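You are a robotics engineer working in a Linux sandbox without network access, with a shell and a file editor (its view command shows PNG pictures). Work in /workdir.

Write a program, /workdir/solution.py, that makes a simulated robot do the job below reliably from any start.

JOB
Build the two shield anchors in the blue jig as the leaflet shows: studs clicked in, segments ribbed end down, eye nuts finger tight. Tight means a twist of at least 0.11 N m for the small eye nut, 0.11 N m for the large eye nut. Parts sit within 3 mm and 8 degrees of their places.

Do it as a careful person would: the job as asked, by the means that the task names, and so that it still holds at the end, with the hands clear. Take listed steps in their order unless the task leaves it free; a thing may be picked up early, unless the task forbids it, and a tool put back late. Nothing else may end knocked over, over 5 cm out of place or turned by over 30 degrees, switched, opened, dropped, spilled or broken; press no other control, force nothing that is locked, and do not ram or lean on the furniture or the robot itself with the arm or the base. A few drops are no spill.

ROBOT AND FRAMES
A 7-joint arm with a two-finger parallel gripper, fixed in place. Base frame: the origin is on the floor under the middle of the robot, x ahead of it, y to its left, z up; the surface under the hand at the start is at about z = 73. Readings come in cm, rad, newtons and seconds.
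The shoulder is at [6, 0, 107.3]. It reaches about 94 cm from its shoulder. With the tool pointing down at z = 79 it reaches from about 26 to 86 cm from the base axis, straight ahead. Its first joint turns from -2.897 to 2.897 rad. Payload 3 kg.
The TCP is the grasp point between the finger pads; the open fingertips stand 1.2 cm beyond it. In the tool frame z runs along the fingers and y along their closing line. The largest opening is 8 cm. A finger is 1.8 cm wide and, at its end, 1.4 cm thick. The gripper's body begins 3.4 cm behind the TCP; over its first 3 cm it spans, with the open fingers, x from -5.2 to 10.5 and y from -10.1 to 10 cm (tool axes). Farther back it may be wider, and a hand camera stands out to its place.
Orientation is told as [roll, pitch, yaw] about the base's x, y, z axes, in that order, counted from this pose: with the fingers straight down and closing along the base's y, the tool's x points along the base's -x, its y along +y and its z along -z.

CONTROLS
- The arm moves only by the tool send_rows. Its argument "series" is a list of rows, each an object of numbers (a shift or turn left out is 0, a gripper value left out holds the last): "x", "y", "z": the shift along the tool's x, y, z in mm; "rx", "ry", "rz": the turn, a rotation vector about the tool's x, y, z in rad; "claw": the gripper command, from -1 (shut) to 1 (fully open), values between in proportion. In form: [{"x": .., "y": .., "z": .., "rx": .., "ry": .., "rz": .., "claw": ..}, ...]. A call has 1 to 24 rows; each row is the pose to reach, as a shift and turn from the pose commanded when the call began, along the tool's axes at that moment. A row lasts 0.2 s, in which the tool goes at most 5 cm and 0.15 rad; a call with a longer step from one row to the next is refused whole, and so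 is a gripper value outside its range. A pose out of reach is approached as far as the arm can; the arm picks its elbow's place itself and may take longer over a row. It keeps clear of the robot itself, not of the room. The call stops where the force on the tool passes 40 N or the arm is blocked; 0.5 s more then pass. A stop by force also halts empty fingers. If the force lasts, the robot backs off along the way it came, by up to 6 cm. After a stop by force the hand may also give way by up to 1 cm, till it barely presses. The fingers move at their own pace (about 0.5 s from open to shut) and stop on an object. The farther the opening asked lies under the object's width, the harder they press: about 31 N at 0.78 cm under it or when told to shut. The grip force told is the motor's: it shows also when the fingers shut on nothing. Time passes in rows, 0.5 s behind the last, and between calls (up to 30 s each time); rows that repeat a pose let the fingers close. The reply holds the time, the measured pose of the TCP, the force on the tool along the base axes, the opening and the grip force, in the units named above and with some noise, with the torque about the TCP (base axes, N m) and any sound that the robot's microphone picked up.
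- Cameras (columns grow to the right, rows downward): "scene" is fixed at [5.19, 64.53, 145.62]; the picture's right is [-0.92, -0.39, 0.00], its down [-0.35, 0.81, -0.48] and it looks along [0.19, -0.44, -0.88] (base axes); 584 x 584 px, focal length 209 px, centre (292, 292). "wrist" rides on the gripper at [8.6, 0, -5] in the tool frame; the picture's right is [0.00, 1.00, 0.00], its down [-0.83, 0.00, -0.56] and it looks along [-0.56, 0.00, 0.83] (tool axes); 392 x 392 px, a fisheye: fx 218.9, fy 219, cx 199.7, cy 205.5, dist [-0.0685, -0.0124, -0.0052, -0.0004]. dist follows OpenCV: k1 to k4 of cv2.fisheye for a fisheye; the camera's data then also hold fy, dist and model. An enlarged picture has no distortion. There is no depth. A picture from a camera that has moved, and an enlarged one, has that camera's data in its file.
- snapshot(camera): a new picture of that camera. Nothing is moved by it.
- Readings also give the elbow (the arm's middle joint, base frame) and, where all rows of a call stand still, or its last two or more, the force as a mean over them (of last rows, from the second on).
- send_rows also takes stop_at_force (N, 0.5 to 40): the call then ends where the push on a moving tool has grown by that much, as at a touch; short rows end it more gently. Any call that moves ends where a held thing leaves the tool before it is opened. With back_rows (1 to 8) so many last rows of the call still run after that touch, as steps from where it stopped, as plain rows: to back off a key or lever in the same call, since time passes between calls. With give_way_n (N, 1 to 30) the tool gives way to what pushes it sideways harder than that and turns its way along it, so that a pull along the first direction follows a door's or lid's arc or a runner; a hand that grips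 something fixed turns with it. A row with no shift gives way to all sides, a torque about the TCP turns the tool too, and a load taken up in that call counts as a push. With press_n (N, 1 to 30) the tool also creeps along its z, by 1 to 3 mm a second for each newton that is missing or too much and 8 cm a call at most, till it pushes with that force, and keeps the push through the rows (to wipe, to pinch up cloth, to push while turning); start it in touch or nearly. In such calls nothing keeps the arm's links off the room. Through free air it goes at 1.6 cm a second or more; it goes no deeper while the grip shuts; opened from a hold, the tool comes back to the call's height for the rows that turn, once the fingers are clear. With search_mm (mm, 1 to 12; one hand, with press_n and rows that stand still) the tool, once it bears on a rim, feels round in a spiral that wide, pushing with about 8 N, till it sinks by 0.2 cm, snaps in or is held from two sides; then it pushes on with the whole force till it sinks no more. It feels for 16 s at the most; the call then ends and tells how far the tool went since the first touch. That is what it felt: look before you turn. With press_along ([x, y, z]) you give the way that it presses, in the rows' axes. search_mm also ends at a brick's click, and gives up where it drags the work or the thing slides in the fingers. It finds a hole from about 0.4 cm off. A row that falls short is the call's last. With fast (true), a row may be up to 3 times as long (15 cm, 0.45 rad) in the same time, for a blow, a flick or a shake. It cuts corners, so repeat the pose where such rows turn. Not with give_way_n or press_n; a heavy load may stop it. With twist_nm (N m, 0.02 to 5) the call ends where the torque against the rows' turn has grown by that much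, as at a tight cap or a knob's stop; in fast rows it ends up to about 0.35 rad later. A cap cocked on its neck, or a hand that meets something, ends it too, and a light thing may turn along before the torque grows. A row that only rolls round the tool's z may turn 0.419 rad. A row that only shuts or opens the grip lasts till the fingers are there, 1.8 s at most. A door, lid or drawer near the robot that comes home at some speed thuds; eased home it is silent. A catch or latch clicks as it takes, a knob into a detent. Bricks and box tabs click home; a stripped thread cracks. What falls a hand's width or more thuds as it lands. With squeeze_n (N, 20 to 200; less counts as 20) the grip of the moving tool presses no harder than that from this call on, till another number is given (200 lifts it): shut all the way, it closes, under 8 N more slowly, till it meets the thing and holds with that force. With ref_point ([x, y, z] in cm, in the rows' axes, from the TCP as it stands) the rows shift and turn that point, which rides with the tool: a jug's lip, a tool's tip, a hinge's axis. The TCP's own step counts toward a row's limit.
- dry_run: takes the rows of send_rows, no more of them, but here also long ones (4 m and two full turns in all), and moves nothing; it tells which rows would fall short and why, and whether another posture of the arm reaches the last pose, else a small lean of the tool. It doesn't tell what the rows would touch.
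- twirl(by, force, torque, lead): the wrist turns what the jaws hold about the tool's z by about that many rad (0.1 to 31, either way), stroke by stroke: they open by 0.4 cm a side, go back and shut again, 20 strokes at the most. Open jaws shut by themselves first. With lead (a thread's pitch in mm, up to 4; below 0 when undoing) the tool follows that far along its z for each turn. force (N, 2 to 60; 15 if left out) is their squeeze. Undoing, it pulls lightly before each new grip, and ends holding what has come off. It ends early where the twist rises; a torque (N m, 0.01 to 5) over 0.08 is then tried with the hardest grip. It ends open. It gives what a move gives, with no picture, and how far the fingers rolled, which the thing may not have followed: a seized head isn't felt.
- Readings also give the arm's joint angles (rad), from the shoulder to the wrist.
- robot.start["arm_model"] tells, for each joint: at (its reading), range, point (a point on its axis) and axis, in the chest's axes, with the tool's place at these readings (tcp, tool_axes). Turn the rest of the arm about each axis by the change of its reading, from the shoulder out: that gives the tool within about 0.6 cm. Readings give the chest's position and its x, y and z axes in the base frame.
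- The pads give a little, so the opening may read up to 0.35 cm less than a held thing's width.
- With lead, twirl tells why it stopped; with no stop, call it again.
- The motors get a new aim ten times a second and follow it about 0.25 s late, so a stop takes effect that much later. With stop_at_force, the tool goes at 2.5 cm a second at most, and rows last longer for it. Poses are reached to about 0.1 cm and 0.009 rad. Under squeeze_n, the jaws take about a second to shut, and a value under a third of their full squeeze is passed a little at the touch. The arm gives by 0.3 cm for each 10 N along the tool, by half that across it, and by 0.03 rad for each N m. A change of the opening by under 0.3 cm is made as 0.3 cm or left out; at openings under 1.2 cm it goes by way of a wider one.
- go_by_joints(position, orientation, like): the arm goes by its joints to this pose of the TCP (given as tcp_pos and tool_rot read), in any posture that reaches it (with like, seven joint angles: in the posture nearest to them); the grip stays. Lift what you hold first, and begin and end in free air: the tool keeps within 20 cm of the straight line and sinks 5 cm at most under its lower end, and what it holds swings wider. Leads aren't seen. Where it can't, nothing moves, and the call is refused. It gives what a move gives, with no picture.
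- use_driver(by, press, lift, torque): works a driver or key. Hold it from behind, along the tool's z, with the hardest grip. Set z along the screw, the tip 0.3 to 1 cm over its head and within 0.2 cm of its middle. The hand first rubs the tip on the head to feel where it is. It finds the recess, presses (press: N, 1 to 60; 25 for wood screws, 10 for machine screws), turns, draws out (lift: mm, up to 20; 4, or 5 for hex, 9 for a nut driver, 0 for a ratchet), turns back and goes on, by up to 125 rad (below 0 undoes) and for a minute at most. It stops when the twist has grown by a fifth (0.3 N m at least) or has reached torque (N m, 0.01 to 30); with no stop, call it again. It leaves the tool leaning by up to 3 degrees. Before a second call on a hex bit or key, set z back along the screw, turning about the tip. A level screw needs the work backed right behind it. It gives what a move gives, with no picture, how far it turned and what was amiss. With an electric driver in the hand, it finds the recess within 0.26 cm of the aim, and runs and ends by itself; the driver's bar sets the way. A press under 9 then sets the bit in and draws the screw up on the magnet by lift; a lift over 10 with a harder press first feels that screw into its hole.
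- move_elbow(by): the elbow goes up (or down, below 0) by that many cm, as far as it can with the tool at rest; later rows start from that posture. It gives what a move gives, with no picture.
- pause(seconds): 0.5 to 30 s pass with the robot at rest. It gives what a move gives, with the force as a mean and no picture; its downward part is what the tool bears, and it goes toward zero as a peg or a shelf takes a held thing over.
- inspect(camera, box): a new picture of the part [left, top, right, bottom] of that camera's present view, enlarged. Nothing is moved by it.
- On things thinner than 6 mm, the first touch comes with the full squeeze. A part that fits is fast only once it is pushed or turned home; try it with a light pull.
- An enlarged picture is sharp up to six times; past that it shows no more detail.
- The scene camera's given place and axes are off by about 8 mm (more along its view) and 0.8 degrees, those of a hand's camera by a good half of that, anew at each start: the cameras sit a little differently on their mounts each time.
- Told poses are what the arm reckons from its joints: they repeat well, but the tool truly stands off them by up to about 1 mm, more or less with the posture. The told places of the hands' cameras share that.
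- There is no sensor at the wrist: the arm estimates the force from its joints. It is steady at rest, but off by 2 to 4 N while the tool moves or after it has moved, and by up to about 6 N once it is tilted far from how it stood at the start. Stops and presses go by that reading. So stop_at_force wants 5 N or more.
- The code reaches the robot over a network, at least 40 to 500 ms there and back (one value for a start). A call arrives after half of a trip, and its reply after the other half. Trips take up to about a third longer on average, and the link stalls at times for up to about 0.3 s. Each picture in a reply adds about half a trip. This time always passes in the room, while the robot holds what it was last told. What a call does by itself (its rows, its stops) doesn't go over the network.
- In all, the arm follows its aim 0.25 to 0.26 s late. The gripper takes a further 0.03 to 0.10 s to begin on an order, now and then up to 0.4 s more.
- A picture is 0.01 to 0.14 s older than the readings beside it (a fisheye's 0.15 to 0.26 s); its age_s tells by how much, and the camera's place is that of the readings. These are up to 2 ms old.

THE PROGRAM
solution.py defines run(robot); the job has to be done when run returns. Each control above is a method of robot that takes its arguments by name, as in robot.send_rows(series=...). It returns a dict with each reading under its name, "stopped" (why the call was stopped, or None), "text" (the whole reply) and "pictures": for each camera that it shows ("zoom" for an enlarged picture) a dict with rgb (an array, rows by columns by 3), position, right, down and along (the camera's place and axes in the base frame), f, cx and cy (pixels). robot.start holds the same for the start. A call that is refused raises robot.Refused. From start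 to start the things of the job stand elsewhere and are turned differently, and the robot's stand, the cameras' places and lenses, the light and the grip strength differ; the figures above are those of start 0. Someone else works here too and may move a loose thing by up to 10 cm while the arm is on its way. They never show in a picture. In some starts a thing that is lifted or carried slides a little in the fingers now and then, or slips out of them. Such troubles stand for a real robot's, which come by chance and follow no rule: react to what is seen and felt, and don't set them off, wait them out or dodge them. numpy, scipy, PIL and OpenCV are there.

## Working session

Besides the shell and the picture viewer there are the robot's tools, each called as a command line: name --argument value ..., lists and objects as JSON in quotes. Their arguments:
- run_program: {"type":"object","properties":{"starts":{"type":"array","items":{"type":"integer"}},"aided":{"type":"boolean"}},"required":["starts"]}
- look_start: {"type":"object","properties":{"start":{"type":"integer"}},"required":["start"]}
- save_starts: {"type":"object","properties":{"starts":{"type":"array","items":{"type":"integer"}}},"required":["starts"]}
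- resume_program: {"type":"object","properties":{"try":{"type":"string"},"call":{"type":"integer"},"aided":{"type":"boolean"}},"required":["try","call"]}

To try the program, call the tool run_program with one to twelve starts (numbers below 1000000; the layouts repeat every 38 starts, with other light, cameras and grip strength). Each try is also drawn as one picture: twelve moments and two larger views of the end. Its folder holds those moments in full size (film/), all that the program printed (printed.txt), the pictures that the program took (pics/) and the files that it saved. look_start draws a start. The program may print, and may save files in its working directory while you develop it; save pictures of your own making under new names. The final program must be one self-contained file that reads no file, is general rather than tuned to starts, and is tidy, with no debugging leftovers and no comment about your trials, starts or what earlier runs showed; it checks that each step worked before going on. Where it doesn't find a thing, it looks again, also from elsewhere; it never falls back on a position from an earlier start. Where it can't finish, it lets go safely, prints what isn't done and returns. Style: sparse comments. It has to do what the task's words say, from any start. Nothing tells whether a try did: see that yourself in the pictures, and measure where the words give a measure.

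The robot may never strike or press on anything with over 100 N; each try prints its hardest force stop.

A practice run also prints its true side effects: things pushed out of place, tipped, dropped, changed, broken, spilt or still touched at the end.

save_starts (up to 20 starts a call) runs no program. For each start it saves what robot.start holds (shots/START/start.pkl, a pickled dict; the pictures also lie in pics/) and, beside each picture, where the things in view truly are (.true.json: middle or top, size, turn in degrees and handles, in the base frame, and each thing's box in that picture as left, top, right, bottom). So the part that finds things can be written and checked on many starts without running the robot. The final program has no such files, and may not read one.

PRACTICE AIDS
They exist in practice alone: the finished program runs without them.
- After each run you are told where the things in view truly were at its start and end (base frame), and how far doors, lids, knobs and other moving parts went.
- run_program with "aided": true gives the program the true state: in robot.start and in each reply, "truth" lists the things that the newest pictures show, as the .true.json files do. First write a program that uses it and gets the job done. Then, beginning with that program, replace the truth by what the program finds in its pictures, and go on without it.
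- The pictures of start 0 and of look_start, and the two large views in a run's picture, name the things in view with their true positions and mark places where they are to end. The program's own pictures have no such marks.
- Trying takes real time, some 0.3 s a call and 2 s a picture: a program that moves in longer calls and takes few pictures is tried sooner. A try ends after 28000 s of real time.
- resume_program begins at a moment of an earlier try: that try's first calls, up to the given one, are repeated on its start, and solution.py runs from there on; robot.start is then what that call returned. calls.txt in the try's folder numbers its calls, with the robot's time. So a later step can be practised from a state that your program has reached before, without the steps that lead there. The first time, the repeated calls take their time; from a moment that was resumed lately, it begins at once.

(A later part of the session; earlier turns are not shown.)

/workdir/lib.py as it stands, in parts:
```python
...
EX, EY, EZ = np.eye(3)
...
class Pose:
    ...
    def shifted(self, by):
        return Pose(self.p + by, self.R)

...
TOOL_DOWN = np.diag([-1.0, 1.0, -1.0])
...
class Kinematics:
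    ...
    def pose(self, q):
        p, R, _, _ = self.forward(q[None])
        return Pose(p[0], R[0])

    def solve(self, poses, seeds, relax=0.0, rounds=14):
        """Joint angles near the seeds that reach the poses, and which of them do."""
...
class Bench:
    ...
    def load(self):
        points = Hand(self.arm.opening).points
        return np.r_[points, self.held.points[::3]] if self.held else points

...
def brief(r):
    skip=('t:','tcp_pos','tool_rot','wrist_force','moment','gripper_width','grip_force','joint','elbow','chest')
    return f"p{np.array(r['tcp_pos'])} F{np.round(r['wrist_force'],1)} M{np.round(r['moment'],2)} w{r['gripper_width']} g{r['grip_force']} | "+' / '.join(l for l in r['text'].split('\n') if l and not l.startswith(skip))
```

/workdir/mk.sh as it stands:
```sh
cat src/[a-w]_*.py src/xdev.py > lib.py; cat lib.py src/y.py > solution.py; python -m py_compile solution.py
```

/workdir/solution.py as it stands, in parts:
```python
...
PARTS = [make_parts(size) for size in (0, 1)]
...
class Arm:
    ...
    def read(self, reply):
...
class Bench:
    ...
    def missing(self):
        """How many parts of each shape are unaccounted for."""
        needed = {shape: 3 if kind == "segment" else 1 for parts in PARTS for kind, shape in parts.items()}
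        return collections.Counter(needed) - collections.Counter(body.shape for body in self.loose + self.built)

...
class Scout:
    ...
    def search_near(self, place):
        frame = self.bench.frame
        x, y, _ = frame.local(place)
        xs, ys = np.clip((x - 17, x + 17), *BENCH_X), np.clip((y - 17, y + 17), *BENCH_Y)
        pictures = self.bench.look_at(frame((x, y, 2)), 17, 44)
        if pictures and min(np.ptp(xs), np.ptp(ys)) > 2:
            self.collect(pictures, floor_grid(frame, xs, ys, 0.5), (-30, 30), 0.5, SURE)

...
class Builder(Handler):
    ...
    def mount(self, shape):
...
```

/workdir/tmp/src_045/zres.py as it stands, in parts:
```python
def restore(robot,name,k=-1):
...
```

```bash
cd /workdir; cat src/i_scout.py src/y.py; ls; ls -d */045* */046* 2>/dev/null
```

```text
# ---------------------------------------------------------------- looking around

class Scout:
    """Finds the jig, the furniture and the loose parts with the wrist camera."""
    JIG_VIEWS = ((0, -25, 24, 0), (0, 15, 27, 10), (-70, -10, 24, 0), (70, -10, 24, 0), (150, -25, 26, 0),
                 (0, 0, 20, 0))
    TILES = [(x, y, 2) for x in (-33, -9, 15, 39) for y in (-12, 15)]

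    def __init__(self, bench):
        self.bench, self.arm, self.kin = bench, bench.arm, bench.kin
        self.boards, self.warmth = [], 0.0

    def put_eye(self, eye):
        bearing = self.kin.bearing(eye)
        eye = eye + heading(bearing) * (np.clip(self.kin.radius(eye), 35, 62) - self.kin.radius(eye))
        axes = [tool_axes(bearing, lean * DEG) for lean in (-10, 0, 10)]
        return self.bench.go([self.arm.viewpoint(at, 0, R) for at in (eye, eye - 10 * heading(bearing)) for R in axes])

    def spot_jig(self):
        arm = self.arm
        pictures = [Picture(data) for data in arm.robot.start["pictures"].values()]
        for bearing in (0, 45, 90, -45, -90, 0):
            jig = spot_jig(pictures, self.kin)
            if jig:
                axes = [tool_axes(self.kin.bearing(jig.middle), lean * DEG) for lean in (-15, -5, 5)]
                self.bench.go([arm.viewpoint(jig.middle, 40, R) for R in axes])
                jig = spot_jig([arm.look(jig.middle, 17)], self.kin)
                if jig:
                    yield jig
            self.put_eye(self.kin.shoulder + 40 * heading(bearing * DEG) + 12 * EZ)
            pictures = [Picture(arm.robot.snapshot(camera="wrist")["pictures"]["wrist"])]

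    def find_jig(self):
        """Measures the jig, and with it how the camera sits on the hand."""
        arm, bench = self.arm, self.bench
        for jig in self.spot_jig():
            bench.frame, bench.fixed = jig.pose, [jig]
            of_fingers, of_jig = [], []
            for opening in (3, 8):
                arm.grip(opening)
                of_fingers += [(arm.look(arm.tool(side * (opening / 2 + 0.5) * EY), 1.8), arm.opening)
                               for side in (-1, 1)]
            ends = jig.pose([(-7.5, 0, 2.5), (7.5, 0, 2.5)])
            for yaw, lean, distance, above in self.JIG_VIEWS:
                facing = self.kin.bearing(jig.middle) + yaw * DEG
                axes = [tool_axes(facing, (lean + more) * DEG) for more in (0, 10, 20)]
                if bench.go([arm.viewpoint(jig.pose(5 * EZ), distance, R, above * DEG) for R in axes]):
                    of_jig += [arm.look(end, 5.5) for end in ends]
            for x in (26, -22):
                if self.put_eye(jig.pose((x, -8, 36))):
                    of_jig += [arm.look(end, 5.5) for end in ends]
            for picture, _ in of_fingers:
                picture.fingers.pose = picture.told @ arm.told_mount.inv()
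            mount, jig = calibrate(jig, of_jig, of_fingers)
            if jig.score > 0.3:
                arm.mount, bench.frame, bench.fixed = mount, jig.pose, [jig]
                return
        raise Stuck("the jig wasn't found")

    def find_furniture(self):
        bench, frame = self.bench, self.bench.frame
        away = np.arctan2(frame.R[1, 1], frame.R[0, 1])
        corner = frame(np.add(CHEST_CORNER, (-6, 7, 0)))
        bench.fixed.append(find_chest(frame, bench.look_at(corner, 14, 42, (33, 55, 77), 19, away)))
        bench.fixed.append(find_leaflet(frame, bench.look_at(frame((-2, 26, 13)), 29, 56, (-22, 0, 22), 20, away)))

    def survey(self, sides, limit):
        """Takes stock of the whole table anew."""
        bench, frame = self.bench, self.bench.frame
        tiles = [picture for tile in self.TILES for picture in bench.look_at(frame(tile), 16, 44, sides)]
        if not self.boards:
            self.warmth = np.median([np.median(tile.tones[..., 1:].sum(-1)) for tile in tiles])
            bench.fixed[1:1] = self.boards = find_boards(frame, tiles)
        bench.loose = []
        self.collect(tiles, floor_grid(frame, BENCH_X, BENCH_Y, 0.5), sides, limit, SEEN)

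    def search_near(self, place):
        frame = self.bench.frame
        x, y, _ = frame.local(place)
        xs, ys = np.clip((x - 17, x + 17), *BENCH_X), np.clip((y - 17, y + 17), *BENCH_Y)
        pictures = self.bench.look_at(frame((x, y, 2)), 17, 44)
        if pictures and min(np.ptp(xs), np.ptp(ys)) > 2:
            self.collect(pictures, floor_grid(frame, xs, ys, 0.5), (-30, 30), 0.5, SURE)

    def complete(self):
        """Surveys the table from changing sides while a part is missing."""
        for sides, limit in (((-30, 30), 0.7), ((-65, 5), 0.4), ((-5, 65), 0.25)):
            if self.bench.missing():
                self.survey(sides, limit)

    def identify(self, site, close_ups, oddness):
        """The missing parts that seem to lie around a place."""
        bench, frame, others = self.bench, self.bench.frame, self.bench.around(site)
        for picture in close_ups:
            picture.blank(others)
        spots = site + grid((5.1, 5.1, 0), 0.3) @ frame.R.T
        spots = ground(bench.fixed, spots[bench.on_table(spots)])
        if oddness == 2:
            spots = np.concatenate([spots - drop * EZ for drop in (0, 0.9, 1.8)])
            spots = spots[spots[:, 2] > frame.p[2] - 0.1]
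        guesses = [guess for shape in bench.missing() for guess in sightings(shape, oddness, close_ups, spots, 2)]
        for guess in sorted(guesses, key=lambda guess: -guess.score)[:8]:
            if guess.score > 0.3 and not any(overlap(guess, part) for part in bench.loose if part.score > 0.75):
                body = settle(guess, close_ups, others)
                if bench.on_table(body.middle) and not any(overlap(body, other) for other in bench.fixed):
                    yield body

    def collect(self, pictures, cells, sides, limit, least):
        """Looks closely wherever the pictures show something, and takes note of the missing parts among it."""
        bench, known, visited, found = self.bench, list(self.bench.loose), [], []

        def visit(place, within):
            if all(norm(place - site) > within for site, _ in visited):
                visited.append((place, bench.look_at(place, 8, 28, sides)))
            return min(visited, key=lambda view: norm(place - view[0]))[1]

        def note(body, close_ups, bonus):
            support = slide(body, close_ups, grid((0.1, 0.1, 0), 0.1), 0.1, bench.fixed[:3]).score
            doubts = sum(old.shape is body.shape and norm(old.middle - body.middle) < 1 for old in bench.refuted)
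            score = (body.score + support) / 2 - 0.08 * max(doubts - 1, 0)
            if score > SEEN and looks_right(body, close_ups, bench.fixed[:3], self.warmth):
                found.append(Body(body.shape, body.pose, score + bonus))
                choose(SURE)

        def choose(score):
            bench.loose = list(known)
            for body in sorted(found, key=lambda body: -body.score - 0.03 * body.shape.reach):
                if body.score > score and bench.missing()[body.shape]:
                    if not any(overlap(body, other) for other in bench.loose + bench.built):
                        bench.loose.append(levelled(body, bench.fixed))

        def examine(site, close_ups, oddness):
            for body in self.identify(site, close_ups, oddness) if close_ups and bench.missing() else []:
                note(body, close_ups, 0.04 - 0.03 * oddness)

        for home in [Body(shape, pose) for shape in bench.missing() for pose in home_places(self.boards, shape)]:
            if norm(cells - home.pose.p).min() < 3 and (close_ups := visit(home.middle, 5.2)):
                shifts = grid((0.3, 0.3, 0), 0.1)
                note(search([home], close_ups, shifts, rest_spread(home), bench.fixed[:3]), close_ups, 0.12)
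        for picture in pictures:
            picture.blank([*bench.bodies, picture.fingers])
        at_homes = list(visited)
        for site in itertools.islice(busy_places(pictures, cells, limit), 24):
            if bench.missing():
                examine(site, visit(site + 2 * EZ, 0), 0)
        for oddness, views in enumerate((at_homes, visited[len(at_homes):] + at_homes, visited)):
            for site, close_ups in views:
                examine(site, close_ups, oddness)
        choose(least)
def pack(bs): return [(b.shape.kind,getattr(b.shape,'size',BOARDS.index(b.shape) if b.shape in BOARDS else None),b.pose.p,b.pose.R,b.score) for b in bs]
def hook(cls,name):
    def deco(f):
        old=getattr(cls,name); setattr(cls,name,lambda *a,**k:f(old,*a,**k))
    return deco
def vs(b):
    T=[t for t in truth_bodies(DEBUG['truth'] or []) if t.shape is b.shape]
    if not T: return ''
    t=min(T,key=lambda t:norm(t.middle-b.middle)); return f"err{(b.middle-t.middle).round(2)} tilt {angle_between(b.pose.z,EZ)/DEG:.0f}/{angle_between(t.pose.z,EZ)/DEG:.0f}"
@hook(Arm,'look')
def _(old,self,c,r):
    p=old(self,c,r); DEBUG.setdefault('looks',[]).append(dict(n=DEBUG['n'],c=c,r=r,w=self.opening)); p.n=DEBUG['n']; DEBUG['pic']=p; return p
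_lr=looks_right
def looks_right(body,pictures,others,w):
    ok=_lr(body,pictures,others,w); c=[c for c in (p.colour(body,others) for p in pictures) if c]; s=''
    if DEBUG['T']:
        tr=min(DEBUG['T'],key=lambda t:norm(t.middle-body.middle)); d=norm(tr.middle-body.middle); s=('TRUE' if tr.shape is body.shape and d<.4 else 'false '+tr.shape.name)+' %.2f'%d
    with open('cands.txt','a') as f: print([p.n for p in pictures],body.shape.name,'%.2f vote %.2f'%(body.score,getattr(body,'vote',0)),(np.mean(c,0)-[0,w]).round(2) if c else '',ok,s,body.middle.round(1),file=f)
    return ok
_settle=settle
def settle(g,*a):
    b=_settle(g,*a); b.vote=g.score; DEBUG['settles']=DEBUG.get('settles',0)+1; return b
_search=search
def search(*a,**k):
    DEBUG['found']=_search(*a,**k); return DEBUG['found']
@hook(Scout,'collect')
def _(old,self,*a):
    b=self.bench; m=b.missing(); old(self,*a); a=self.arm
    if len(m)>11: log('fixed',[(x.shape.kind,b.frame.local(x.pose.p).round(1).tolist(),round(float(x.score),2)) for x in b.fixed[1:]])
    log('collect: missing',[k.name for k in b.missing()],'cpu',round(time.process_time()),'settles',DEBUG.get('settles'),'wrong',[(x.shape.name,round(float(x.score),2)) for x in b.loose if DEBUG['T'] and len(m)>11 and not any(t.shape is x.shape and norm(t.middle-x.middle)<.5 for t in DEBUG['T'])],[(x.shape.name,round(float(x.score),2),x.middle.round(1).tolist(),round(angle_between(x.pose.z,EZ)/DEG)) for x in b.loose if m[x.shape]] if len(m)<4 else '')
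    pickle.dump(dict(truth=a.robot.start.get('truth'),fixed=pack(b.fixed),loose=pack(b.loose),built=pack(b.built),mount=(a.mount.p,a.mount.R),warmth=self.warmth,tm=(a.told_mount.p,a.told_mount.R),looks=DEBUG['looks']),open(f"survey_{DEBUG['n']:04d}.pkl",'wb'))
@hook(Handler,'review')
def _(old,self,part,pictures):
    try: b=old(self,part,pictures); log('  review %.2f %.2f'%(DEBUG['found'].score,b.score),(b.middle-part.middle).round(2),vs(b)); dump('rev',pictures[-1],[b]); return b
    except Lost: log('  review LOST %.2f'%DEBUG['found'].score,vs(part)); dump('lost',pictures[-1],[DEBUG['found']]); raise
@hook(Handler,'seize')
def _(old,self,plan):
    log('pick',plan.part.shape.name,self.bench.frame.local(plan.part.middle).round(1),'cost %.1f open %.1f low %d lean %.0f'%(plan.cost,plan.opening,plan.low,angle_between(plan.station.pose.z,-EZ)/DEG)); r=old(self,plan)
    if not r: log('  REPLAN')
    return r
@hook(Handler,'check_held')
def _(old,self):
    h=self.bench.held; old(self); g=self.bench.held; b=Body(g.shape,DEBUG['pic'].fingers.pose@g.pose,g.score)
    log('  held w%.2f %.2f (wide %.2f)'%(self.arm.opening,g.score*(g is not h),DEBUG['found'].score),(g.middle-h.middle).round(2),(rotvec(g.pose.R@h.pose.R.T)/DEG).round(),vs(b)); dump('held',DEBUG['pic'],[b])
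for nm in('lower','press'):
    @hook(Handler,nm)
    def _(old,self,*a,**k):
        e=self.bench.frame.R.T@(self.arm.tool(self.bench.held.pose.p)-a[0].p); h=old(self,*a,**k); log('  '+old.__name__,'%.2f'%h,'from',e.round(2),'to',(self.bench.frame.R.T@(self.arm.tool(self.bench.held.pose.p)-a[0].p))[:2].round(2),self.arm.force.round(),(self.arm.reply['stopped'] or '')[:50],self.arm.sounds[-1:]); return h
@hook(Builder,'confirm')
def _(old,self,part,*a):
    r=old(self,part,*a); b=DEBUG['found']; log('  confirm',r,'%.2f'%b.score,self.bench.frame.local(b.pose.p).round(2),vs(b)); dump('conf',DEBUG['pic'],[b],self.bench.around(b.middle)); return r
@hook(Builder,'see_nut')
def _(old,self,nut):
    try: return old(self,nut)
    finally: b=DEBUG['found']; log('  nut %.2f'%b.score,self.bench.frame.local(b.pose.p).round(2),vs(b)); dump('nut',DEBUG['pic'],[b])
@hook(Builder,'roll')
def _(old,self,*a,**k):
    q=self.arm.q[6]; r=old(self,*a,**k)
    if 'twist_nm' in k: log('  roll %.2f of %.2f'%(self.arm.q[6]-q,a[0]),'w',self.arm.opening,'M',self.arm.reply['moment'][2],self.arm.force.round(),(self.arm.reply['stopped'] or '')[:50])
    return r
@hook(Builder,'recover')
def _(old,self,loss): log('RECOVER',loss.args[0]); return old(self,loss)
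@hook(Handler,'set_down')
def _(old,self,t): log('  SETDOWN'); return old(self,t)
@hook(Handler,'drag')
def _(old,self,t): log('  DRAG',t); return old(self,t)
@hook(Builder,'sunk')
def _(old,self,t,h):
    r=old(self,t,h); log('  sunk',r,'%.2f'%(self.height_over(t)-h),(self.bench.frame.R.T@self.slant()).round(2)); return r
@hook(Builder,'mount')
def _(old,self,shape):
    b=self.bench; a=self.arm
    pickle.dump(dict(truth=DEBUG['truth'],fixed=pack(b.fixed),loose=pack(b.loose),built=pack(b.built),mount=(a.mount.p,a.mount.R),warmth=self.scout.warmth,tm=(a.told_mount.p,a.told_mount.R),looks=DEBUG.get('looks',[])),open(f"survey_{DEBUG['n']:04d}m.pkl",'wb'))
    return old(self,shape)
@hook(Builder,'build')
def _(old,self):
    try: old(self)
    except Exception:
        import traceback; log('EXC',traceback.format_exc()[-1500:]); raise
@hook(Builder,'lodged')
def _(old,self,shape):
    global search
    s0=search
    def s1(g,pics,*a,**k):
        b=s0(g,pics,*a,**k); log('  lodged',shape.name,'%.2f'%b.score,self.bench.frame.local(b.pose.p).round(2),vs(b)); dump('lodged',pics[-1],[b]); return b
    search=s1
    try: return old(self,shape)
    finally: search=s0
@hook(Builder,'gauge')
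def _(old,self,stud):
    r=old(self,stud); log('  gauge',r,self.bench.built[-1].pose.p-stud.pose.p if r else ''); return r
@hook(Handler,'shove')
def _(old,self,p): log('  SHOVE',p.part.shape.name,self.bench.frame.local(p.part.middle).round(1),(self.bench.frame.R.T@p.way).round(1),p.opening,'top'*p.on_top,'cost %.1f'%p.station.cost); return old(self,p)
_run=run
def run(robot):
    import resource
    t0=time.time(); robot=Dev(robot); DEBUG['T']=truth_bodies(robot.start.get('truth') or []); _run(robot)
    print('real',round(time.time()-t0),'cpu',round(time.process_time()),'MB',resource.getrusage(0).ru_maxrss//1024)
__pycache__
build.sh
ds.py
e1.py
ed.py
last.sh
lib.py
m1.py
m2.py
m3.py
m4.py
m5.py
mc.sh
meas.py
mk.sh
mont.py
odd.sh
off.py
pics
runs
s2.py
shots
show.py
solution.py
src
start0
sumlog.py
survey.py
sv.py
t1.py
t10.py
t11.py
t12.py
t13.py
t14.py
t15.py
t16.py
t17.py
t18.py
t19.py
t2.py
t20.py
t21.py
t22.py
t23.py
t3.py
t4.py
t5.py
t6.py
t7.py
t8.py
t9.py
tmp
tx.py
runs/045_start200
runs/045_start201
runs/045_start202
runs/045_start203
runs/045_start204
runs/045_start205
runs/045_start206
runs/045_start207
runs/045_start208
runs/045_start209
runs/045_start210
runs/045_start211
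runs/046_start210
runs/046_start211
```

```bash
cd /workdir; ls runs/045_start211; cat runs/045_start211/printed.txt; sed -n 480,520p runs/045_start211/calls.txt | cut -c1-400; cat src/xdev.py src/zres.py; cat tx.py
```

```text
calls.txt
film
film.png
pics
printed.txt
solution.py
the large segment slipped out
the arm found no way
Stopped: the arm found no way.
Not done: small washer not fitted; large washer not fitted; large eye nut not fitted; small band not fitted; large band not fitted; small ferrule not fitted; large ferrule not fitted; small eye nut not fitted; large segment not fitted; small eye nut not tight; large eye nut not tight
480 662.2 s send_rows
481 662.3 s inspect
482 664.2 s send_rows
483 665.6 s send_rows
484 668.5 s send_rows
485 668.6 s inspect
486 670.4 s send_rows
487 671.7 s send_rows
488 673.1 s send_rows
489 674.8 s send_rows
490 674.9 s inspect
491 676.3 s go_by_joints
492 678.4 s go_by_joints
493 679.8 s go_by_joints
494 681.1 s go_by_joints
495 691.6 s send_rows
496 692.6 s send_rows
497 694.0 s send_rows
498 695.3 s send_rows
499 697.6 s go_by_joints

# ---- development harness
import pickle,time,os,sys
np.set_printoptions(precision=3,suppress=True,linewidth=200)
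DEBUG={'n':0,'truth':None,'k':0}
def log(*a):
    with open('log.txt','a') as f: print(f"[{DEBUG['n']}]",*a,file=f)
class Dev:
    def __init__(s,robot):
        s.r=robot; s.start=robot.start; s.Refused=robot.Refused; DEBUG['truth']=robot.start.get('truth')
    def __getattr__(s,name):
        def f(**a):
            DEBUG['n']+=1
            try: r=getattr(s.r,name)(**a)
            except s.Refused as e: log('  REFUSED',{k:np.round(v,2).tolist() for k,v in a.items() if k!='series'},str(e)[:60]); raise
            if r.get('truth'): DEBUG['truth']=r['truth']
            if name not in('inspect','snapshot'):
                with open('texts.txt','a') as o:
                    b={k:v for k,v in a.items() if k!='series'}
                    if 'series' in a: b['rows']=len(a['series']); b['last']={k:round(v,3) for k,v in a['series'][-1].items()}
                    print('#',DEBUG['n'],name,b,'\n'+r['text'],file=o)
            return r
        return f
def draw(p,bodies,edges=False,others=(),z=1,text=''):
    im=cv2.resize(p.rgb[...,::-1].copy(),None,fx=z,fy=z,interpolation=cv2.INTER_CUBIC)
    if edges: im[p.gaps.min(0)==0]=(255,0,0)
    for b in bodies:
        P,T=p.outline(b,[o for o in others if o is not b])
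        for u in np.round((p.pixels(P[p.shows(P)])+.5)*z-.5).astype(int): im[u[1],u[0]]=(0,255,0)
    im=im[::-1,::-1].copy(); cv2.putText(im,text,(3,14),0,.45,(0,255,255),1); return im
def dump(tag,p,bodies,others=()):
    os.makedirs('d',exist_ok=True); DEBUG['k']+=1
    cv2.imwrite(f"d/{DEBUG['n']:04d}_{DEBUG['k']:03d}_{tag}.png",draw(p,bodies,others=others,text=f"{DEBUG['n']} {tag} "+' '.join('%.2f'%b.score for b in bodies[:3])))
KINDS={'shield segment':'segment','spring band':'band','shield ferrule':'ferrule','shield washer':'washer','cone stud':'stud','eye nut':'eye nut'}
def truth_bodies(T):
    out=[]
    for t in T:
        sz,_,k=t['name'].partition(' ')
        if k not in KINDS: continue
        s=PARTS[SIZES.index(sz)][KINDS[k]]
        R=rot(t['yaw']*DEG*EZ)@rot(t['tilt']*DEG*EX)
        if s.kind=='segment': R=R@rot(np.pi/2*EZ)
        out.append(Body(s,Pose(np.array(t['centre'])-R@s.middle,R)))
    return out
def brief(r):
    skip=('t:','tcp_pos','tool_rot','wrist_force','moment','gripper_width','grip_force','joint','elbow','chest')
    return f"p{np.array(r['tcp_pos'])} F{np.round(r['wrist_force'],1)} M{np.round(r['moment'],2)} w{r['gripper_width']} g{r['grip_force']} | "+' / '.join(l for l in r['text'].split('\n') if l and not l.startswith(skip))
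def restore(robot,name,k=-1):
    import glob
    d=pickle.load(open(sorted(glob.glob(f'/workdir/runs/{name}/survey*.pkl'))[k],'rb'))
    now=robot.start; robot=Dev(robot); robot.start=pickle.load(open(f"/workdir/shots/{int(name.split('start')[1])%38}/start.pkl",'rb'))
    a=Arm(robot); a.read(now); a.aim=a.tool; a.mount=Pose(*d['mount']); a.told_mount=Pose(*d['tm']); a.looks=100
    S=lambda k,z:{'jig':JIG,'leaflet':LEAFLET,'chest':CHEST}.get(k) or (BOARDS[z] if k=='board' else PARTS[z][k])
    un=lambda L:[Body(S(k,z),Pose(p,R),s) for k,z,p,R,s in L]
    b=Bench(a); b.fixed=un(d['fixed']); b.loose=un(d['loose']); b.built=un(d['built']); b.frame=b.fixed[0].pose
    B=Builder(b); B.scout.boards=b.fixed[1:3]; B.scout.warmth=d.get('warmth',0); DEBUG['T']=[]
    return B,b,a
import sys,re
r,a,b=sys.argv[1],int(sys.argv[2]),int(sys.argv[3])
for blk in open(f'runs/{r}/texts.txt').read().split('# ')[1:]:
    L=blk.split('\n'); n=int(L[0].split()[0])
    if a<=n<=b:
        g=lambda k:[l.split(': ',1)[1] for l in L if l.startswith(k)][0].replace(', ',' ')
        h=L[0].replace("'",'').replace(', ',' ').replace('send_rows ','').replace(': ',':')
        if 'go_by' in h: h=f'{n} joints'
        h=re.sub(r'press_along:\[.*?\]','',h); h=re.sub(r' r?[xyz]:-?0\.0\b(?!\d)','',h)
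        ex=[l[:90] for l in L[1:] if l and not l.startswith(('t:','tcp','tool_','wrist','moment','grip','joint','elbow','chest'))]
        print(h,'t',g('t:'),g('tcp_pos'),'F',g('wrist_force'),'w',g('gripper_w'),*ex)
```

```bash
cd /workdir; cp solution.py tmp/solution_hooks.py; cat lib.py > solution.py; cat >> solution.py <<'EOF'
def run(robot):
    s=robot.start
    print(s['text'][:900])
    st=pickle.load(open(f"/workdir/shots/{211%38}/start.pkl",'rb'))
    kin=Kinematics(st)
    q=np.array(s['joint angles'])
    def go(qq):
        g=kin.pose(qq); ang=Rotation.from_matrix(g.R@TOOL_DOWN).as_euler('xyz')
        try:
            r=robot.go_by_joints(position=g.p.tolist(),orientation=ang.tolist(),like=qq.tolist()); print('ok',g.p.round(1),brief(r)); return True
        except robot.Refused as e: print('REF',g.p.round(1),e); return False
    robot.snapshot(camera='scene'); robot.snapshot(camera='wrist')
    for k in range(7):
        for sgn in (1,-1):
            d=np.zeros(7); d[k]=sgn*(0.1 if k not in (1,3) else 0.05)
            print(k,sgn,end=' ')
            if go(q+d): go(q)
EOF
```

```text
(no output)
```

resume_program --try "045_start211" --call 494

```text
start 211: the program ran to its end; ended at 710 s after 30 calls; force stops 0; side effects: sh seg large0 is still touched; picture: runs/047_start211/film.png
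truly, at the start (base frame, cm): small shield segment middle [4.0, 76.5, 77.6], turned -43.0 degrees; small shield segment middle [7.6, 73.1, 77.6], turned -43.0 degrees; small shield segment middle [11.3, 69.7, 77.6], turned -43.0 degrees; small spring band middle [21.3, 44.6, 73.5], turned -81.0 degrees; small shield ferrule middle [-3.8, 59.3, 74.5], turned -109.0 degrees; small shield washer middle [9.9, 60.0, 74.8], turned -43.0 degrees; large shield segment middle [35.4, 62.6, 77.3], turned -116.0 degrees; large shield segment middle [48.1, 30.6, 78.2], turned 86.0 degrees; large shield segment middle [62.1, 19.9, 77.3], turned 63.0 degrees; large spring band middle [71.8, 37.4, 73.5], turned -178.0 degrees; large shield ferrule middle [46.4, 53.1, 73.6], turned -130.0 degrees; large shield washer middle [52.5, 22.5, 74.8], turned -44.0 degrees; small cone stud middle [15.7, 65.6, 79.3], turned -43.0 degrees; small eye nut middle [28.7, 73.0, 74.2], turned 154.0 degrees; large cone stud middle [58.5, 27.9, 80.1], turned -44.0 degrees; large eye nut middle [47.1, 17.4, 75.4], turned -33.0 degrees
truly, at the end (base frame, cm): small shield segment middle [28.4, 56.7, 79.7], turned -45.0 degrees; small shield segment middle [27.8, 54.9, 79.7], turned -165.0 degrees; small shield segment middle [26.4, 56.2, 79.7], turned 75.0 degrees; small spring band middle [21.3, 44.6, 73.5], turned -81.0 degrees; small shield washer middle [9.9, 60.0, 74.8], turned -43.0 degrees; large shield segment middle [9.8, 62.9, 100.6], turned -97.0 degrees; large shield segment middle [37.1, 45.5, 80.3], turned -165.0 degrees; large shield segment middle [37.6, 47.5, 80.3], turned -45.0 degrees; large spring band middle [71.8, 37.4, 73.5], turned -178.0 degrees; large shield ferrule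 middle [46.4, 53.1, 73.6], turned -130.0 degrees; large shield washer middle [52.5, 22.5, 74.8], turned -44.0 degrees; small cone stud middle [27.6, 55.9, 79.8], turned -46.0 degrees; small eye nut middle [53.8, 46.7, 74.2], turned -1.0 degrees; large cone stud middle [36.8, 46.7, 80.6], turned -16.0 degrees; large eye nut middle [47.1, 17.4, 75.4], turned -33.0 degrees; small shield parts board middle [4.7, 64.7, 74.3], turned -43.0 degrees
 p[  9.59  63.19 103.6 ] F[-0.7 -0.4  1.5] M[0.   0.17 0.42] w2.73 g25.6 | 
1 1 ok [  9.5  62.9 100.7] p[  9.55  62.93 100.79] F[ 1.3 -1.   0.7] M[0.19 0.19 0.21] w2.73 g25.7 | 
ok [  9.4  63.1 103.6] p[  9.57  63.07 103.64] F[ 1.9 -0.4  0.4] M[0.17 0.31 0.11] w2.73 g25.1 | 
1 -1 ok [  9.4  63.2 106.6] p[  9.49  63.21 106.55] F[-1.3  0.2  0. ] M[-0.06  0.14  0.17] w2.73 g25.2 | 
ok [  9.4  63.1 103.6] p[  9.44  63.09 103.57] F[ 0.6 -2.5  0.3] M[0.1  0.2  0.53] w2.73 g25.4 | 
2 1 ok [  4.1  63.1 102.4] p[  4.05  63.12 102.36] F[ 0.1 -0.5  0.4] M[-0.02  0.27  0.34] w2.73 g25.9 | 
ok [  9.4  63.1 103.6] p[  9.43  63.1  103.65] F[ 0.8  0.9 -0.7] M[0.   0.07 0.26] w2.73 g25.7 | 
2 -1 ok [ 14.7  62.7 105.2] p[ 14.8   62.68 105.22] F[-0.6  0.4  0.7] M[-0.06  0.24  0.24] w2.73 g25.0 | 
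ok [  9.4  63.1 103.6] p[  9.47  63.16 103.58] F[ 0.5 -0.3  0.5] M[0.18 0.   0.43] w2.73 g25.4 | 
3 1 ok [  9.9  61.9 101.9] p[  9.92  61.85 101.96] F[-0.3 -0.8  1. ] M[0.04 0.2  0.44] w2.73 g25.5 | 
ok [  9.4  63.1 103.6] p[  9.46  63.17 103.62] F[-0.7 -0.5  0.1] M[0.03 0.01 0.36] w2.73 g25.3 | 
3 -1 ok [  9.   64.3 105.4] p[  9.07  64.31 105.33] F[ 0.3 -1.6  1.4] M[-0.03  0.16  0.39] w2.73 g25.5 | 
ok [  9.4  63.1 103.6] p[  9.48  63.15 103.67] F[ 1.4 -1.6 -0.7] M[0.22 0.2  0.57] w2.73 g26.0 | 
4 1 ok [  8.8  61.8 102. ] p[  8.84  61.75 102.07] F[ 1.1 -1.1  0.2] M[0.04 0.2  0.39] w2.73 g25.8 | 
ok [  9.4  63.1 103.6] p[  9.49  63.15 103.66] F[ 0.4 -1.  -0.6] M[-0.23  0.02  0.32] w2.73 g25.3 | 
4 -1 ok [  9.9  64.4 105.3] p[  9.84  64.48 105.37] F[-0.9  0.1 -0.2] M[-0.16 -0.02  0.2 ] w2.73 g25.3 | 
ok [  9.4  63.1 103.6] p[  9.48  63.13 103.64] F[0.5 0.2 0.2] M[0.01 0.2  0.41] w2.73 g25.6 | 
5 1 ok [ 10.2  61.4 104.8] p[ 10.21  61.38 104.75] F[ 0.7 -0.2  1.6] M[0.15 0.54 0.31] w2.73 g25.5 | 
ok [  9.4  63.1 103.6] p[  9.42  63.08 103.61] F[ 0.5 -0.4 -0.4] M[-0.1  -0.08  0.44] w2.73 g25.3 | 
5 -1 ok [  8.5  64.9 102.6] p[  8.48  64.86 102.57] F[0.9 0.4 0.2] M[0.11 0.02 0.28] w2.73 g25.4 | 
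ok [  9.4  63.1 103.6] p[  9.45  63.14 103.62] F[-0.4 -0.6 -0.5] M[0.04 0.1  0.22] w2.73 g26.0 | 
6 1 ok [  9.4  63.1 103.6] p[  9.48  63.15 103.63] F[-0.6 -0.4  0. ] M[-0.06  0.08  0.36] w2.73 g25.6 | 
ok [  9.4  63.1 103.6] p[  9.4   63.13 103.58] F[1.1 1.  0.4] M[-0.04  0.28  0.32] w2.73 g25.4 | 
6 -1 ok [  9.4  63.1 103.6] p[  9.47  63.13 103.62] F[-0.4 -1.6 -0.2] M[0.1  0.06 0.38] w2.73 g25.6 | 
ok [  9.4  63.1 103.6] p[  9.44  63.14 103.64] F[1.4 0.4 0.6] M[-0.07  0.08  0.38] w2.73 g25.9 |
```

```bash
cd /workdir; head -20 runs/047_start211/printed.txt; ls runs/047_start211 runs/047_start211/pics | head -20; grep -h REFUSED runs/04[0-6]*/log.txt | head
```

```text
t: 680.4
tcp_pos: [9.51, 63.09, 103.59]
tool_rot: [0.375, 1.358, -2.898]
wrist_force: [1.2, 0.9, 0.7]
moment: [0.06, -0.03, 0.36]
gripper_width: 2.73
grip_force: 25.4
joint angles: [1.908, 0.618, -0.084, 1.562, -1.129, 1.752, -0.97]
elbow: [-1.61, 23.78, 128.3]
chest position: [0.01, 0.02, 107.29]
chest axes: [[1.0, 0.0001, 0.0], [-0.0001, 1.0, -0.0001], [0.0, 0.0001, 1.0]]
0 1 ok [  3.1  63.2 103.6] p[  3.18  63.16 103.6 ] F[-0.9  0.  -0.4] M[0.13 0.09 0.37] w2.73 g25.7 | 
ok [  9.4  63.1 103.6] p[  9.45  63.13 103.63] F[-2.3 -0.3  1.4] M[0.04 0.22 0.31] w2.73 g25.4 | 
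0 -1 ok [ 15.7  62.5 103.6] p[ 15.62  62.52 103.63] F[-0.5  0.1  0.6] M[0.04 0.09 0.36] w2.73 g25.5 | 
ok [  9.4  63.1 103.6] p[  9.59  63.19 103.6 ] F[-0.7 -0.4  1.5] M[0.   0.17 0.42] w2.73 g25.6 | 
1 1 ok [  9.5  62.9 100.7] p[  9.55  62.93 100.79] F[ 1.3 -1.   0.7] M[0.19 0.19 0.21] w2.73 g25.7 | 
ok [  9.4  63.1 103.6] p[  9.57  63.07 103.64] F[ 1.9 -0.4  0.4] M[0.17 0.31 0.11] w2.73 g25.1 | 
1 -1 ok [  9.4  63.2 106.6] p[  9.49  63.21 106.55] F[-1.3  0.2  0. ] M[-0.06  0.14  0.17] w2.73 g25.2 | 
ok [  9.4  63.1 103.6] p[  9.44  63.09 103.57] F[ 0.6 -2.5  0.3] M[0.1  0.2  0.53] w2.73 g25.4 | 
2 1 ok [  4.1  63.1 102.4] p[  4.05  63.12 102.36] F[ 0.1 -0.5  0.4] M[-0.02  0.27  0.34] w2.73 g25.9 | 
runs/047_start211:
calls.txt
film
film.png
pics
printed.txt
solution.py

runs/047_start211/pics:
547_scene.json
547_scene.png
548_wrist.json
548_wrist.png
```

View /workdir/runs/047_start211/film.png

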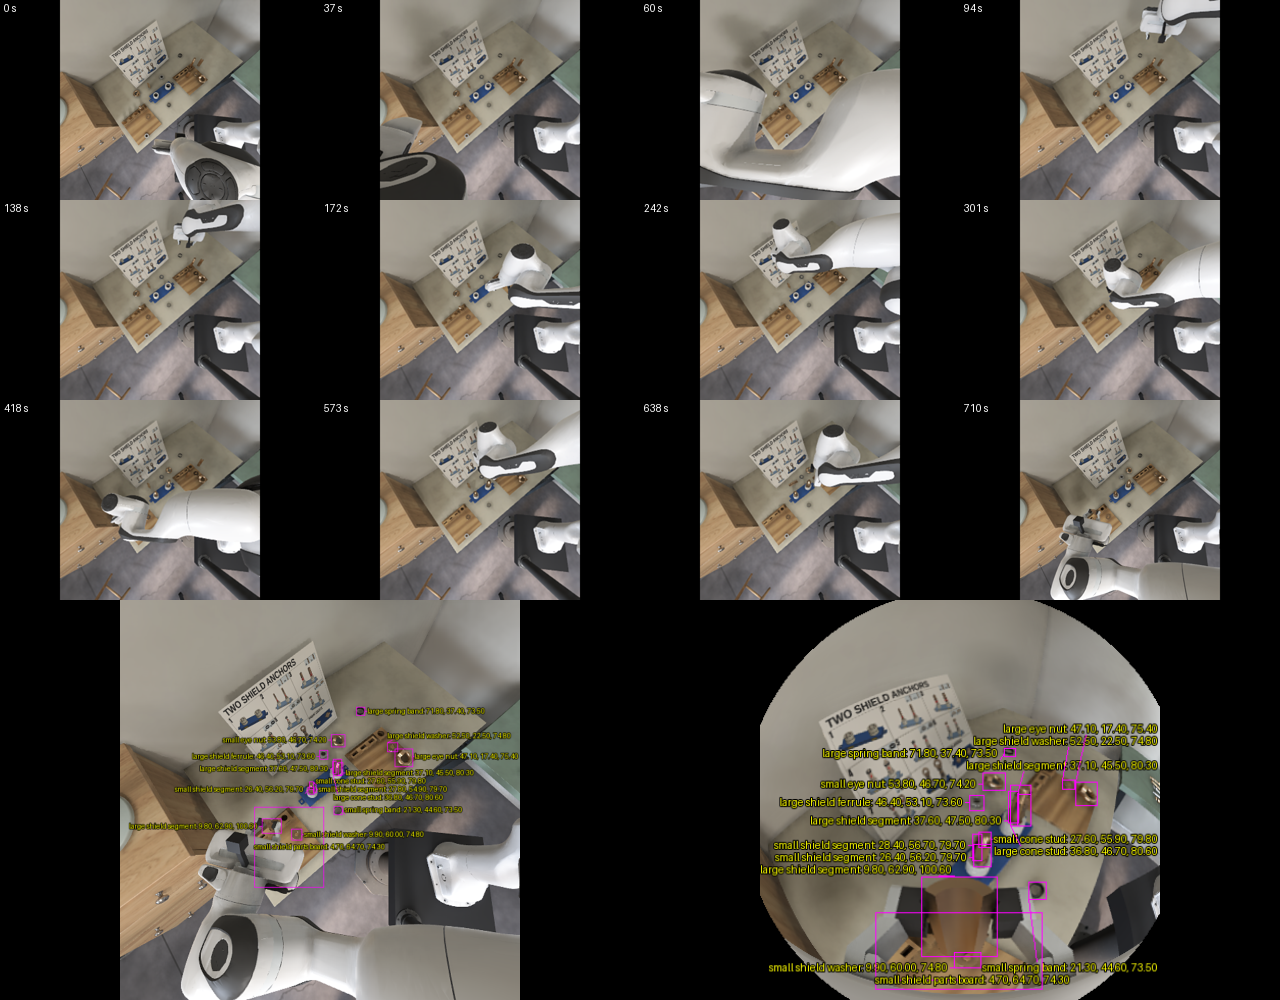

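```bash
cd /workdir; cat lib.py > solution.py; cat >> solution.py <<'EOF'
def run(robot):
    s=robot.start
    st=pickle.load(open(f"/workdir/shots/{211%38}/start.pkl",'rb'))
    kin=Kinematics(st)
    q=np.array(s['joint angles']); P=kin.pose(q)
    def go(g):
        qq,ok=kin.solve([g],[q]); qq=qq[0]
        ang=Rotation.from_matrix(g.R@TOOL_DOWN).as_euler('xyz')
        try:
            r=robot.go_by_joints(position=g.p.tolist(),orientation=ang.tolist(),like=qq.tolist()); 
            if g is not P: print('ok',g.p.round(1),ok,ang.round(2),r['stopped'])
            return True
        except robot.Refused as e: print('REF',g.p.round(1),ok,ang.round(2),qq.round(2),e); return False
    for dz in (3,5,7,10,12):
        if go(P.shifted(-dz*EZ)): go(P)
    for dz in (5,):
      for d in (-4*EX,4*EX,-4*EY,4*EY,-8*EX,8*EY,-8*EX+8*EY):
        if go(P.shifted(-dz*EZ+d)): go(P)
EOF
```

```text
(no output)
```

resume_program --try "045_start211" --call 494

```text
start 211: the program ran to its end; ended at 709 s after 24 calls; force stops 0; side effects: sh seg large0 is still touched; picture: runs/048_start211/film.png
truly, at the start (base frame, cm): small shield segment middle [4.0, 76.5, 77.6], turned -43.0 degrees; small shield segment middle [7.6, 73.1, 77.6], turned -43.0 degrees; small shield segment middle [11.3, 69.7, 77.6], turned -43.0 degrees; small spring band middle [21.3, 44.6, 73.5], turned -81.0 degrees; small shield ferrule middle [-3.8, 59.3, 74.5], turned -109.0 degrees; small shield washer middle [9.9, 60.0, 74.8], turned -43.0 degrees; large shield segment middle [35.4, 62.6, 77.3], turned -116.0 degrees; large shield segment middle [48.1, 30.6, 78.2], turned 86.0 degrees; large shield segment middle [62.1, 19.9, 77.3], turned 63.0 degrees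; large spring band middle [71.8, 37.4, 73.5], turned -178.0 degrees; large shield ferrule middle [46.4, 53.1, 73.6], turned -130.0 degrees; large shield washer middle [52.5, 22.5, 74.8], turned -44.0 degrees; small cone stud middle [15.7, 65.6, 79.3], turned -43.0 degrees; small eye nut middle [28.7, 73.0, 74.2], turned 154.0 degrees; large cone stud middle [58.5, 27.9, 80.1], turned -44.0 degrees; large eye nut middle [47.1, 17.4, 75.4], turned -33.0 degrees
truly, at the end (base frame, cm): small shield segment middle [28.4, 56.7, 79.7], turned -45.0 degrees; small shield segment middle [27.8, 54.9, 79.7], turned -165.0 degrees; small shield segment middle [26.4, 56.2, 79.7], turned 75.0 degrees; small spring band middle [21.3, 44.6, 73.5], turned -81.0 degrees; small shield washer middle [9.9, 60.0, 74.8], turned -43.0 degrees; large shield segment middle [9.8, 62.8, 100.6], turned -97.0 degrees; large shield segment middle [37.1, 45.5, 80.3], turned -165.0 degrees; large shield segment middle [37.6, 47.5, 80.3], turned -45.0 degrees; large spring band middle [71.8, 37.4, 73.5], turned -178.0 degrees; large shield ferrule middle [46.4, 53.1, 73.6], turned -130.0 degrees; large shield washer middle [52.5, 22.5, 74.8], turned -44.0 degrees; small cone stud middle [27.6, 55.9, 79.8], turned -46.0 degrees; small eye nut middle [53.8, 46.7, 74.2], turned -1.0 degrees; large cone stud middle [36.8, 46.7, 80.6], turned -16.0 degrees; large eye nut middle [47.1, 17.4, 75.4], turned -33.0 degrees; small shield parts board middle [4.7, 64.7, 74.3], turned -43.0 degrees
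ok [  9.4  63.1 100.6] [ True] [ 0.37  1.36 -2.9 ] None
ok [ 9.4 63.1 98.6] [ True] [ 0.37  1.36 -2.9 ] None
ok [ 9.4 63.1 96.6] [ True] [ 0.37  1.36 -2.9 ] None
ok [ 9.4 63.1 93.6] [ True] [ 0.37  1.36 -2.9 ] None
ok [ 9.4 63.1 91.6] [ True] [ 0.37  1.36 -2.9 ] None
ok [ 5.4 63.1 98.6] [ True] [ 0.37  1.36 -2.9 ] None
ok [13.4 63.1 98.6] [ True] [ 0.37  1.36 -2.9 ] None
ok [ 9.4 59.1 98.6] [ True] [ 0.37  1.36 -2.9 ] None
ok [ 9.4 67.1 98.6] [ True] [ 0.37  1.36 -2.9 ] None
ok [ 1.4 63.1 98.6] [ True] [ 0.37  1.36 -2.9 ] None
ok [ 9.4 71.1 98.6] [ True] [ 0.37  1.36 -2.9 ] None
ok [ 1.4 71.1 98.6] [ True] [ 0.37  1.36 -2.9 ] None
```

```bash
cd /workdir; sed -n 425,480p runs/045_start211/calls.txt | awk '{printf "%s:%s:%s  ",$1,$2,substr($4,1,5)}'; echo; ls runs/046_start211/*.pkl; grep -n "pick\|RECOVER" runs/046_start211/log.txt | head -20; cat src/zres.py
```

```text
425:586.8:send_  426:586.9:inspe  427:588.3:send_  428:588.4:inspe  429:590.1:send_  430:591.5:send_  431:594.3:send_  432:594.5:inspe  433:596.1:send_  434:597.8:send_  435:599.6:send_  436:600.9:send_  437:602.7:go_by  438:602.9:inspe  439:605.6:go_by  440:605.7:inspe  441:608.0:go_by  442:608.1:inspe  443:610.6:go_by  444:610.9:inspe  445:613.9:go_by  446:614.0:inspe  447:617.3:go_by  448:617.4:inspe  449:619.1:go_by  450:619.2:inspe  451:621.8:go_by  452:621.9:inspe  453:623.6:go_by  454:623.7:inspe  455:626.2:go_by  456:626.4:inspe  457:628.2:go_by  458:628.4:inspe  459:630.9:go_by  460:631.0:inspe  461:632.6:go_by  462:632.7:inspe  463:635.2:go_by  464:635.4:inspe  465:637.7:go_by  466:637.9:inspe  467:640.5:go_by  468:640.6:inspe  469:642.7:go_by  470:642.8:inspe  471:645.3:go_by  472:645.4:inspe  473:647.4:go_by  474:647.6:inspe  475:650.1:go_by  476:650.3:inspe  477:659.0:go_by  478:659.8:send_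  479:660.0:inspe  480:662.2:send_  
runs/046_start211/survey_0171.pkl
runs/046_start211/survey_0171m.pkl
runs/046_start211/survey_0209m.pkl
runs/046_start211/survey_0249m.pkl
runs/046_start211/survey_0276m.pkl
runs/046_start211/survey_0305m.pkl
runs/046_start211/survey_0335m.pkl
runs/046_start211/survey_0363m.pkl
runs/046_start211/survey_0391m.pkl
runs/046_start211/survey_0423m.pkl
runs/046_start211/survey_0465m.pkl
runs/046_start211/survey_0507m.pkl
runs/046_start211/survey_0536m.pkl
runs/046_start211/survey_0582.pkl
runs/046_start211/survey_0615m.pkl
runs/046_start211/survey_0644m.pkl
runs/046_start211/survey_0673m.pkl
runs/046_start211/survey_0761m.pkl
3:[171] pick small stud [-21.8  -1.5   6.3] cost 0.0 open 3.6 low 0 lean 0
14:[209] pick large stud [35.1  2.1  7.1] cost 0.0 open 4.0 low 0 lean 0
26:[249] pick small segment [-32.7  -1.9   4.7] cost 0.9 open 3.5 low 0 lean 0
35:[276] pick small segment [-27.7  -1.7   4.7] cost 0.1 open 4.3 low 0 lean 0
44:[305] pick small segment [-37.7  -2.2   4.7] cost 1.1 open 4.3 low 0 lean 22
53:[335] pick large segment [25.9 -3.4  5.2] cost 0.0 open 4.8 low 0 lean 0
62:[363] pick large segment [43.4 -1.1  4.3] cost 0.1 open 4.8 low 0 lean 0
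71:[391] pick large segment [-5.8 10.3  4.3] cost 0.5 open 4.8 low 0 lean 15
80:[423] pick small band [ -3.  -12.3   0.5] cost 0.0 open 5.3 low 0 lean 0
101:[465] pick large band [37.9 18.2  0.5] cost 0.0 open 5.9 low 0 lean 0
122:[507] pick small ferrule [-31.2 -19.7   1.5] cost 0.0 open 5.2 low 0 lean 0
134:[536] pick large ferrule [ 8.8 11.3  0.6] cost 0.0 open 5.8 low 0 lean 0
138:[549] RECOVER the large ferrule slipped out
140:[582] pick large ferrule [ 7.5 10.4  1.9] cost 2.5 open 5.8 low 0 lean 29
152:[615] pick small washer [-22.   -9.5   1.8] cost 0.0 open 6.0 low 0 lean 0
164:[644] pick large washer [34.7 -5.9  1.8] cost 0.2 open 6.6 low 0 lean 8
176:[673] pick small eye nut [-17.8  13.    1.2] cost 2.2 open 7.8 low 0 lean 1
208:[761] pick large eye nut [ 34.5 -13.4   2.4] cost 0.7 open 9.3 low 0 lean 16
def restore(robot,name,k=-1):
    import glob
    d=pickle.load(open(sorted(glob.glob(f'/workdir/runs/{name}/survey*.pkl'))[k],'rb'))
    now=robot.start; robot=Dev(robot); robot.start=pickle.load(open(f"/workdir/shots/{int(name.split('start')[1])%38}/start.pkl",'rb'))
    a=Arm(robot); a.read(now); a.aim=a.tool; a.mount=Pose(*d['mount']); a.told_mount=Pose(*d['tm']); a.looks=100
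    S=lambda k,z:{'jig':JIG,'leaflet':LEAFLET,'chest':CHEST}.get(k) or (BOARDS[z] if k=='board' else PARTS[z][k])
    un=lambda L:[Body(S(k,z),Pose(p,R),s) for k,z,p,R,s in L]
    b=Bench(a); b.fixed=un(d['fixed']); b.loose=un(d['loose']); b.built=un(d['built']); b.frame=b.fixed[0].pose
    B=Builder(b); B.scout.boards=b.fixed[1:3]; B.scout.warmth=d.get('warmth',0); DEBUG['T']=[]
    return B,b,a
```

```bash
cd /workdir; sed -i 's/str(e)\[:60\]/str(e)[:200]/' src/xdev.py; ./mk.sh; cat >> solution.py <<'EOF'
def run(robot):
    B,b,a=restore(robot,'046_start211',8)
    seg=PARTS[1]['segment']; nut=PARTS[0]['eye nut']
    b.loose=[x for x in b.loose if x.shape not in (seg,nut)]
    B.scout.search_near(np.array([46,53,75.]))
    print([k.name for k in b.missing()])
    try: B.mount(seg)
    except Exception as e: print('EXC',e)
    print(open('log.txt').read()[-2500:])
EOF
```

```text
(no output)
```

resume_program --try "045_start211" --call 476

```text
start 211: the program crashed; ended at 650 s after 0 calls; force stops 0; side effects: none; picture: runs/049_start211/film.png
truly, at the start (base frame, cm): small shield segment middle [4.0, 76.5, 77.6], turned -43.0 degrees; small shield segment middle [7.6, 73.1, 77.6], turned -43.0 degrees; small shield segment middle [11.3, 69.7, 77.6], turned -43.0 degrees; small spring band middle [21.3, 44.6, 73.5], turned -81.0 degrees; small shield ferrule middle [-3.8, 59.3, 74.5], turned -109.0 degrees; small shield washer middle [9.9, 60.0, 74.8], turned -43.0 degrees; large shield segment middle [35.4, 62.6, 77.3], turned -116.0 degrees; large shield segment middle [48.1, 30.6, 78.2], turned 86.0 degrees; large shield segment middle [62.1, 19.9, 77.3], turned 63.0 degrees; large spring band middle [71.8, 37.4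, 73.5], turned -178.0 degrees; large shield ferrule middle [46.4, 53.1, 73.6], turned -130.0 degrees; large shield washer middle [52.5, 22.5, 74.8], turned -44.0 degrees; small cone stud middle [15.7, 65.6, 79.3], turned -43.0 degrees; small eye nut middle [28.7, 73.0, 74.2], turned 154.0 degrees; large cone stud middle [58.5, 27.9, 80.1], turned -44.0 degrees; large eye nut middle [47.1, 17.4, 75.4], turned -33.0 degrees
truly, at the end (base frame, cm): small shield segment middle [27.8, 54.9, 79.7], turned -165.0 degrees; small shield segment middle [26.4, 56.2, 79.7], turned 75.0 degrees; small spring band middle [21.3, 44.6, 73.5], turned -81.0 degrees; small shield ferrule middle [-3.8, 59.3, 74.5], turned -109.0 degrees; small shield washer middle [9.9, 60.0, 74.8], turned -43.0 degrees; large shield segment middle [39.5, 59.8, 73.6], turned -141.0 degrees; large shield segment middle [37.1, 45.5, 80.3], turned -165.0 degrees; large shield segment middle [37.6, 47.5, 80.3], turned -45.0 degrees; large spring band middle [71.8, 37.4, 73.5], turned -178.0 degrees; large shield ferrule middle [46.4, 53.1, 73.6], turned -130.0 degrees; large shield washer middle [52.5, 22.5, 74.8], turned -44.0 degrees; small cone stud middle [27.6, 55.9, 79.8], turned -46.0 degrees; small eye nut middle [53.8, 46.7, 74.2], turned -1.0 degrees; large cone stud middle [36.8, 46.7, 80.6], turned -16.0 degrees; large eye nut middle [47.1, 17.4, 75.4], turned -33.0 degrees; large shield parts board middle [47.5, 27.4, 74.3], turned -44.0 degrees
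Traceback (most recent call last):
  File "solution.py", line 2341, in run
    B,b,a=restore(robot,'046_start211',8)
          ^^^^^^^
NameError: name 'restore' is not defined
```

```bash
cd /workdir; cat src/zres.py >> solution.py
```

```text
(no output)
```

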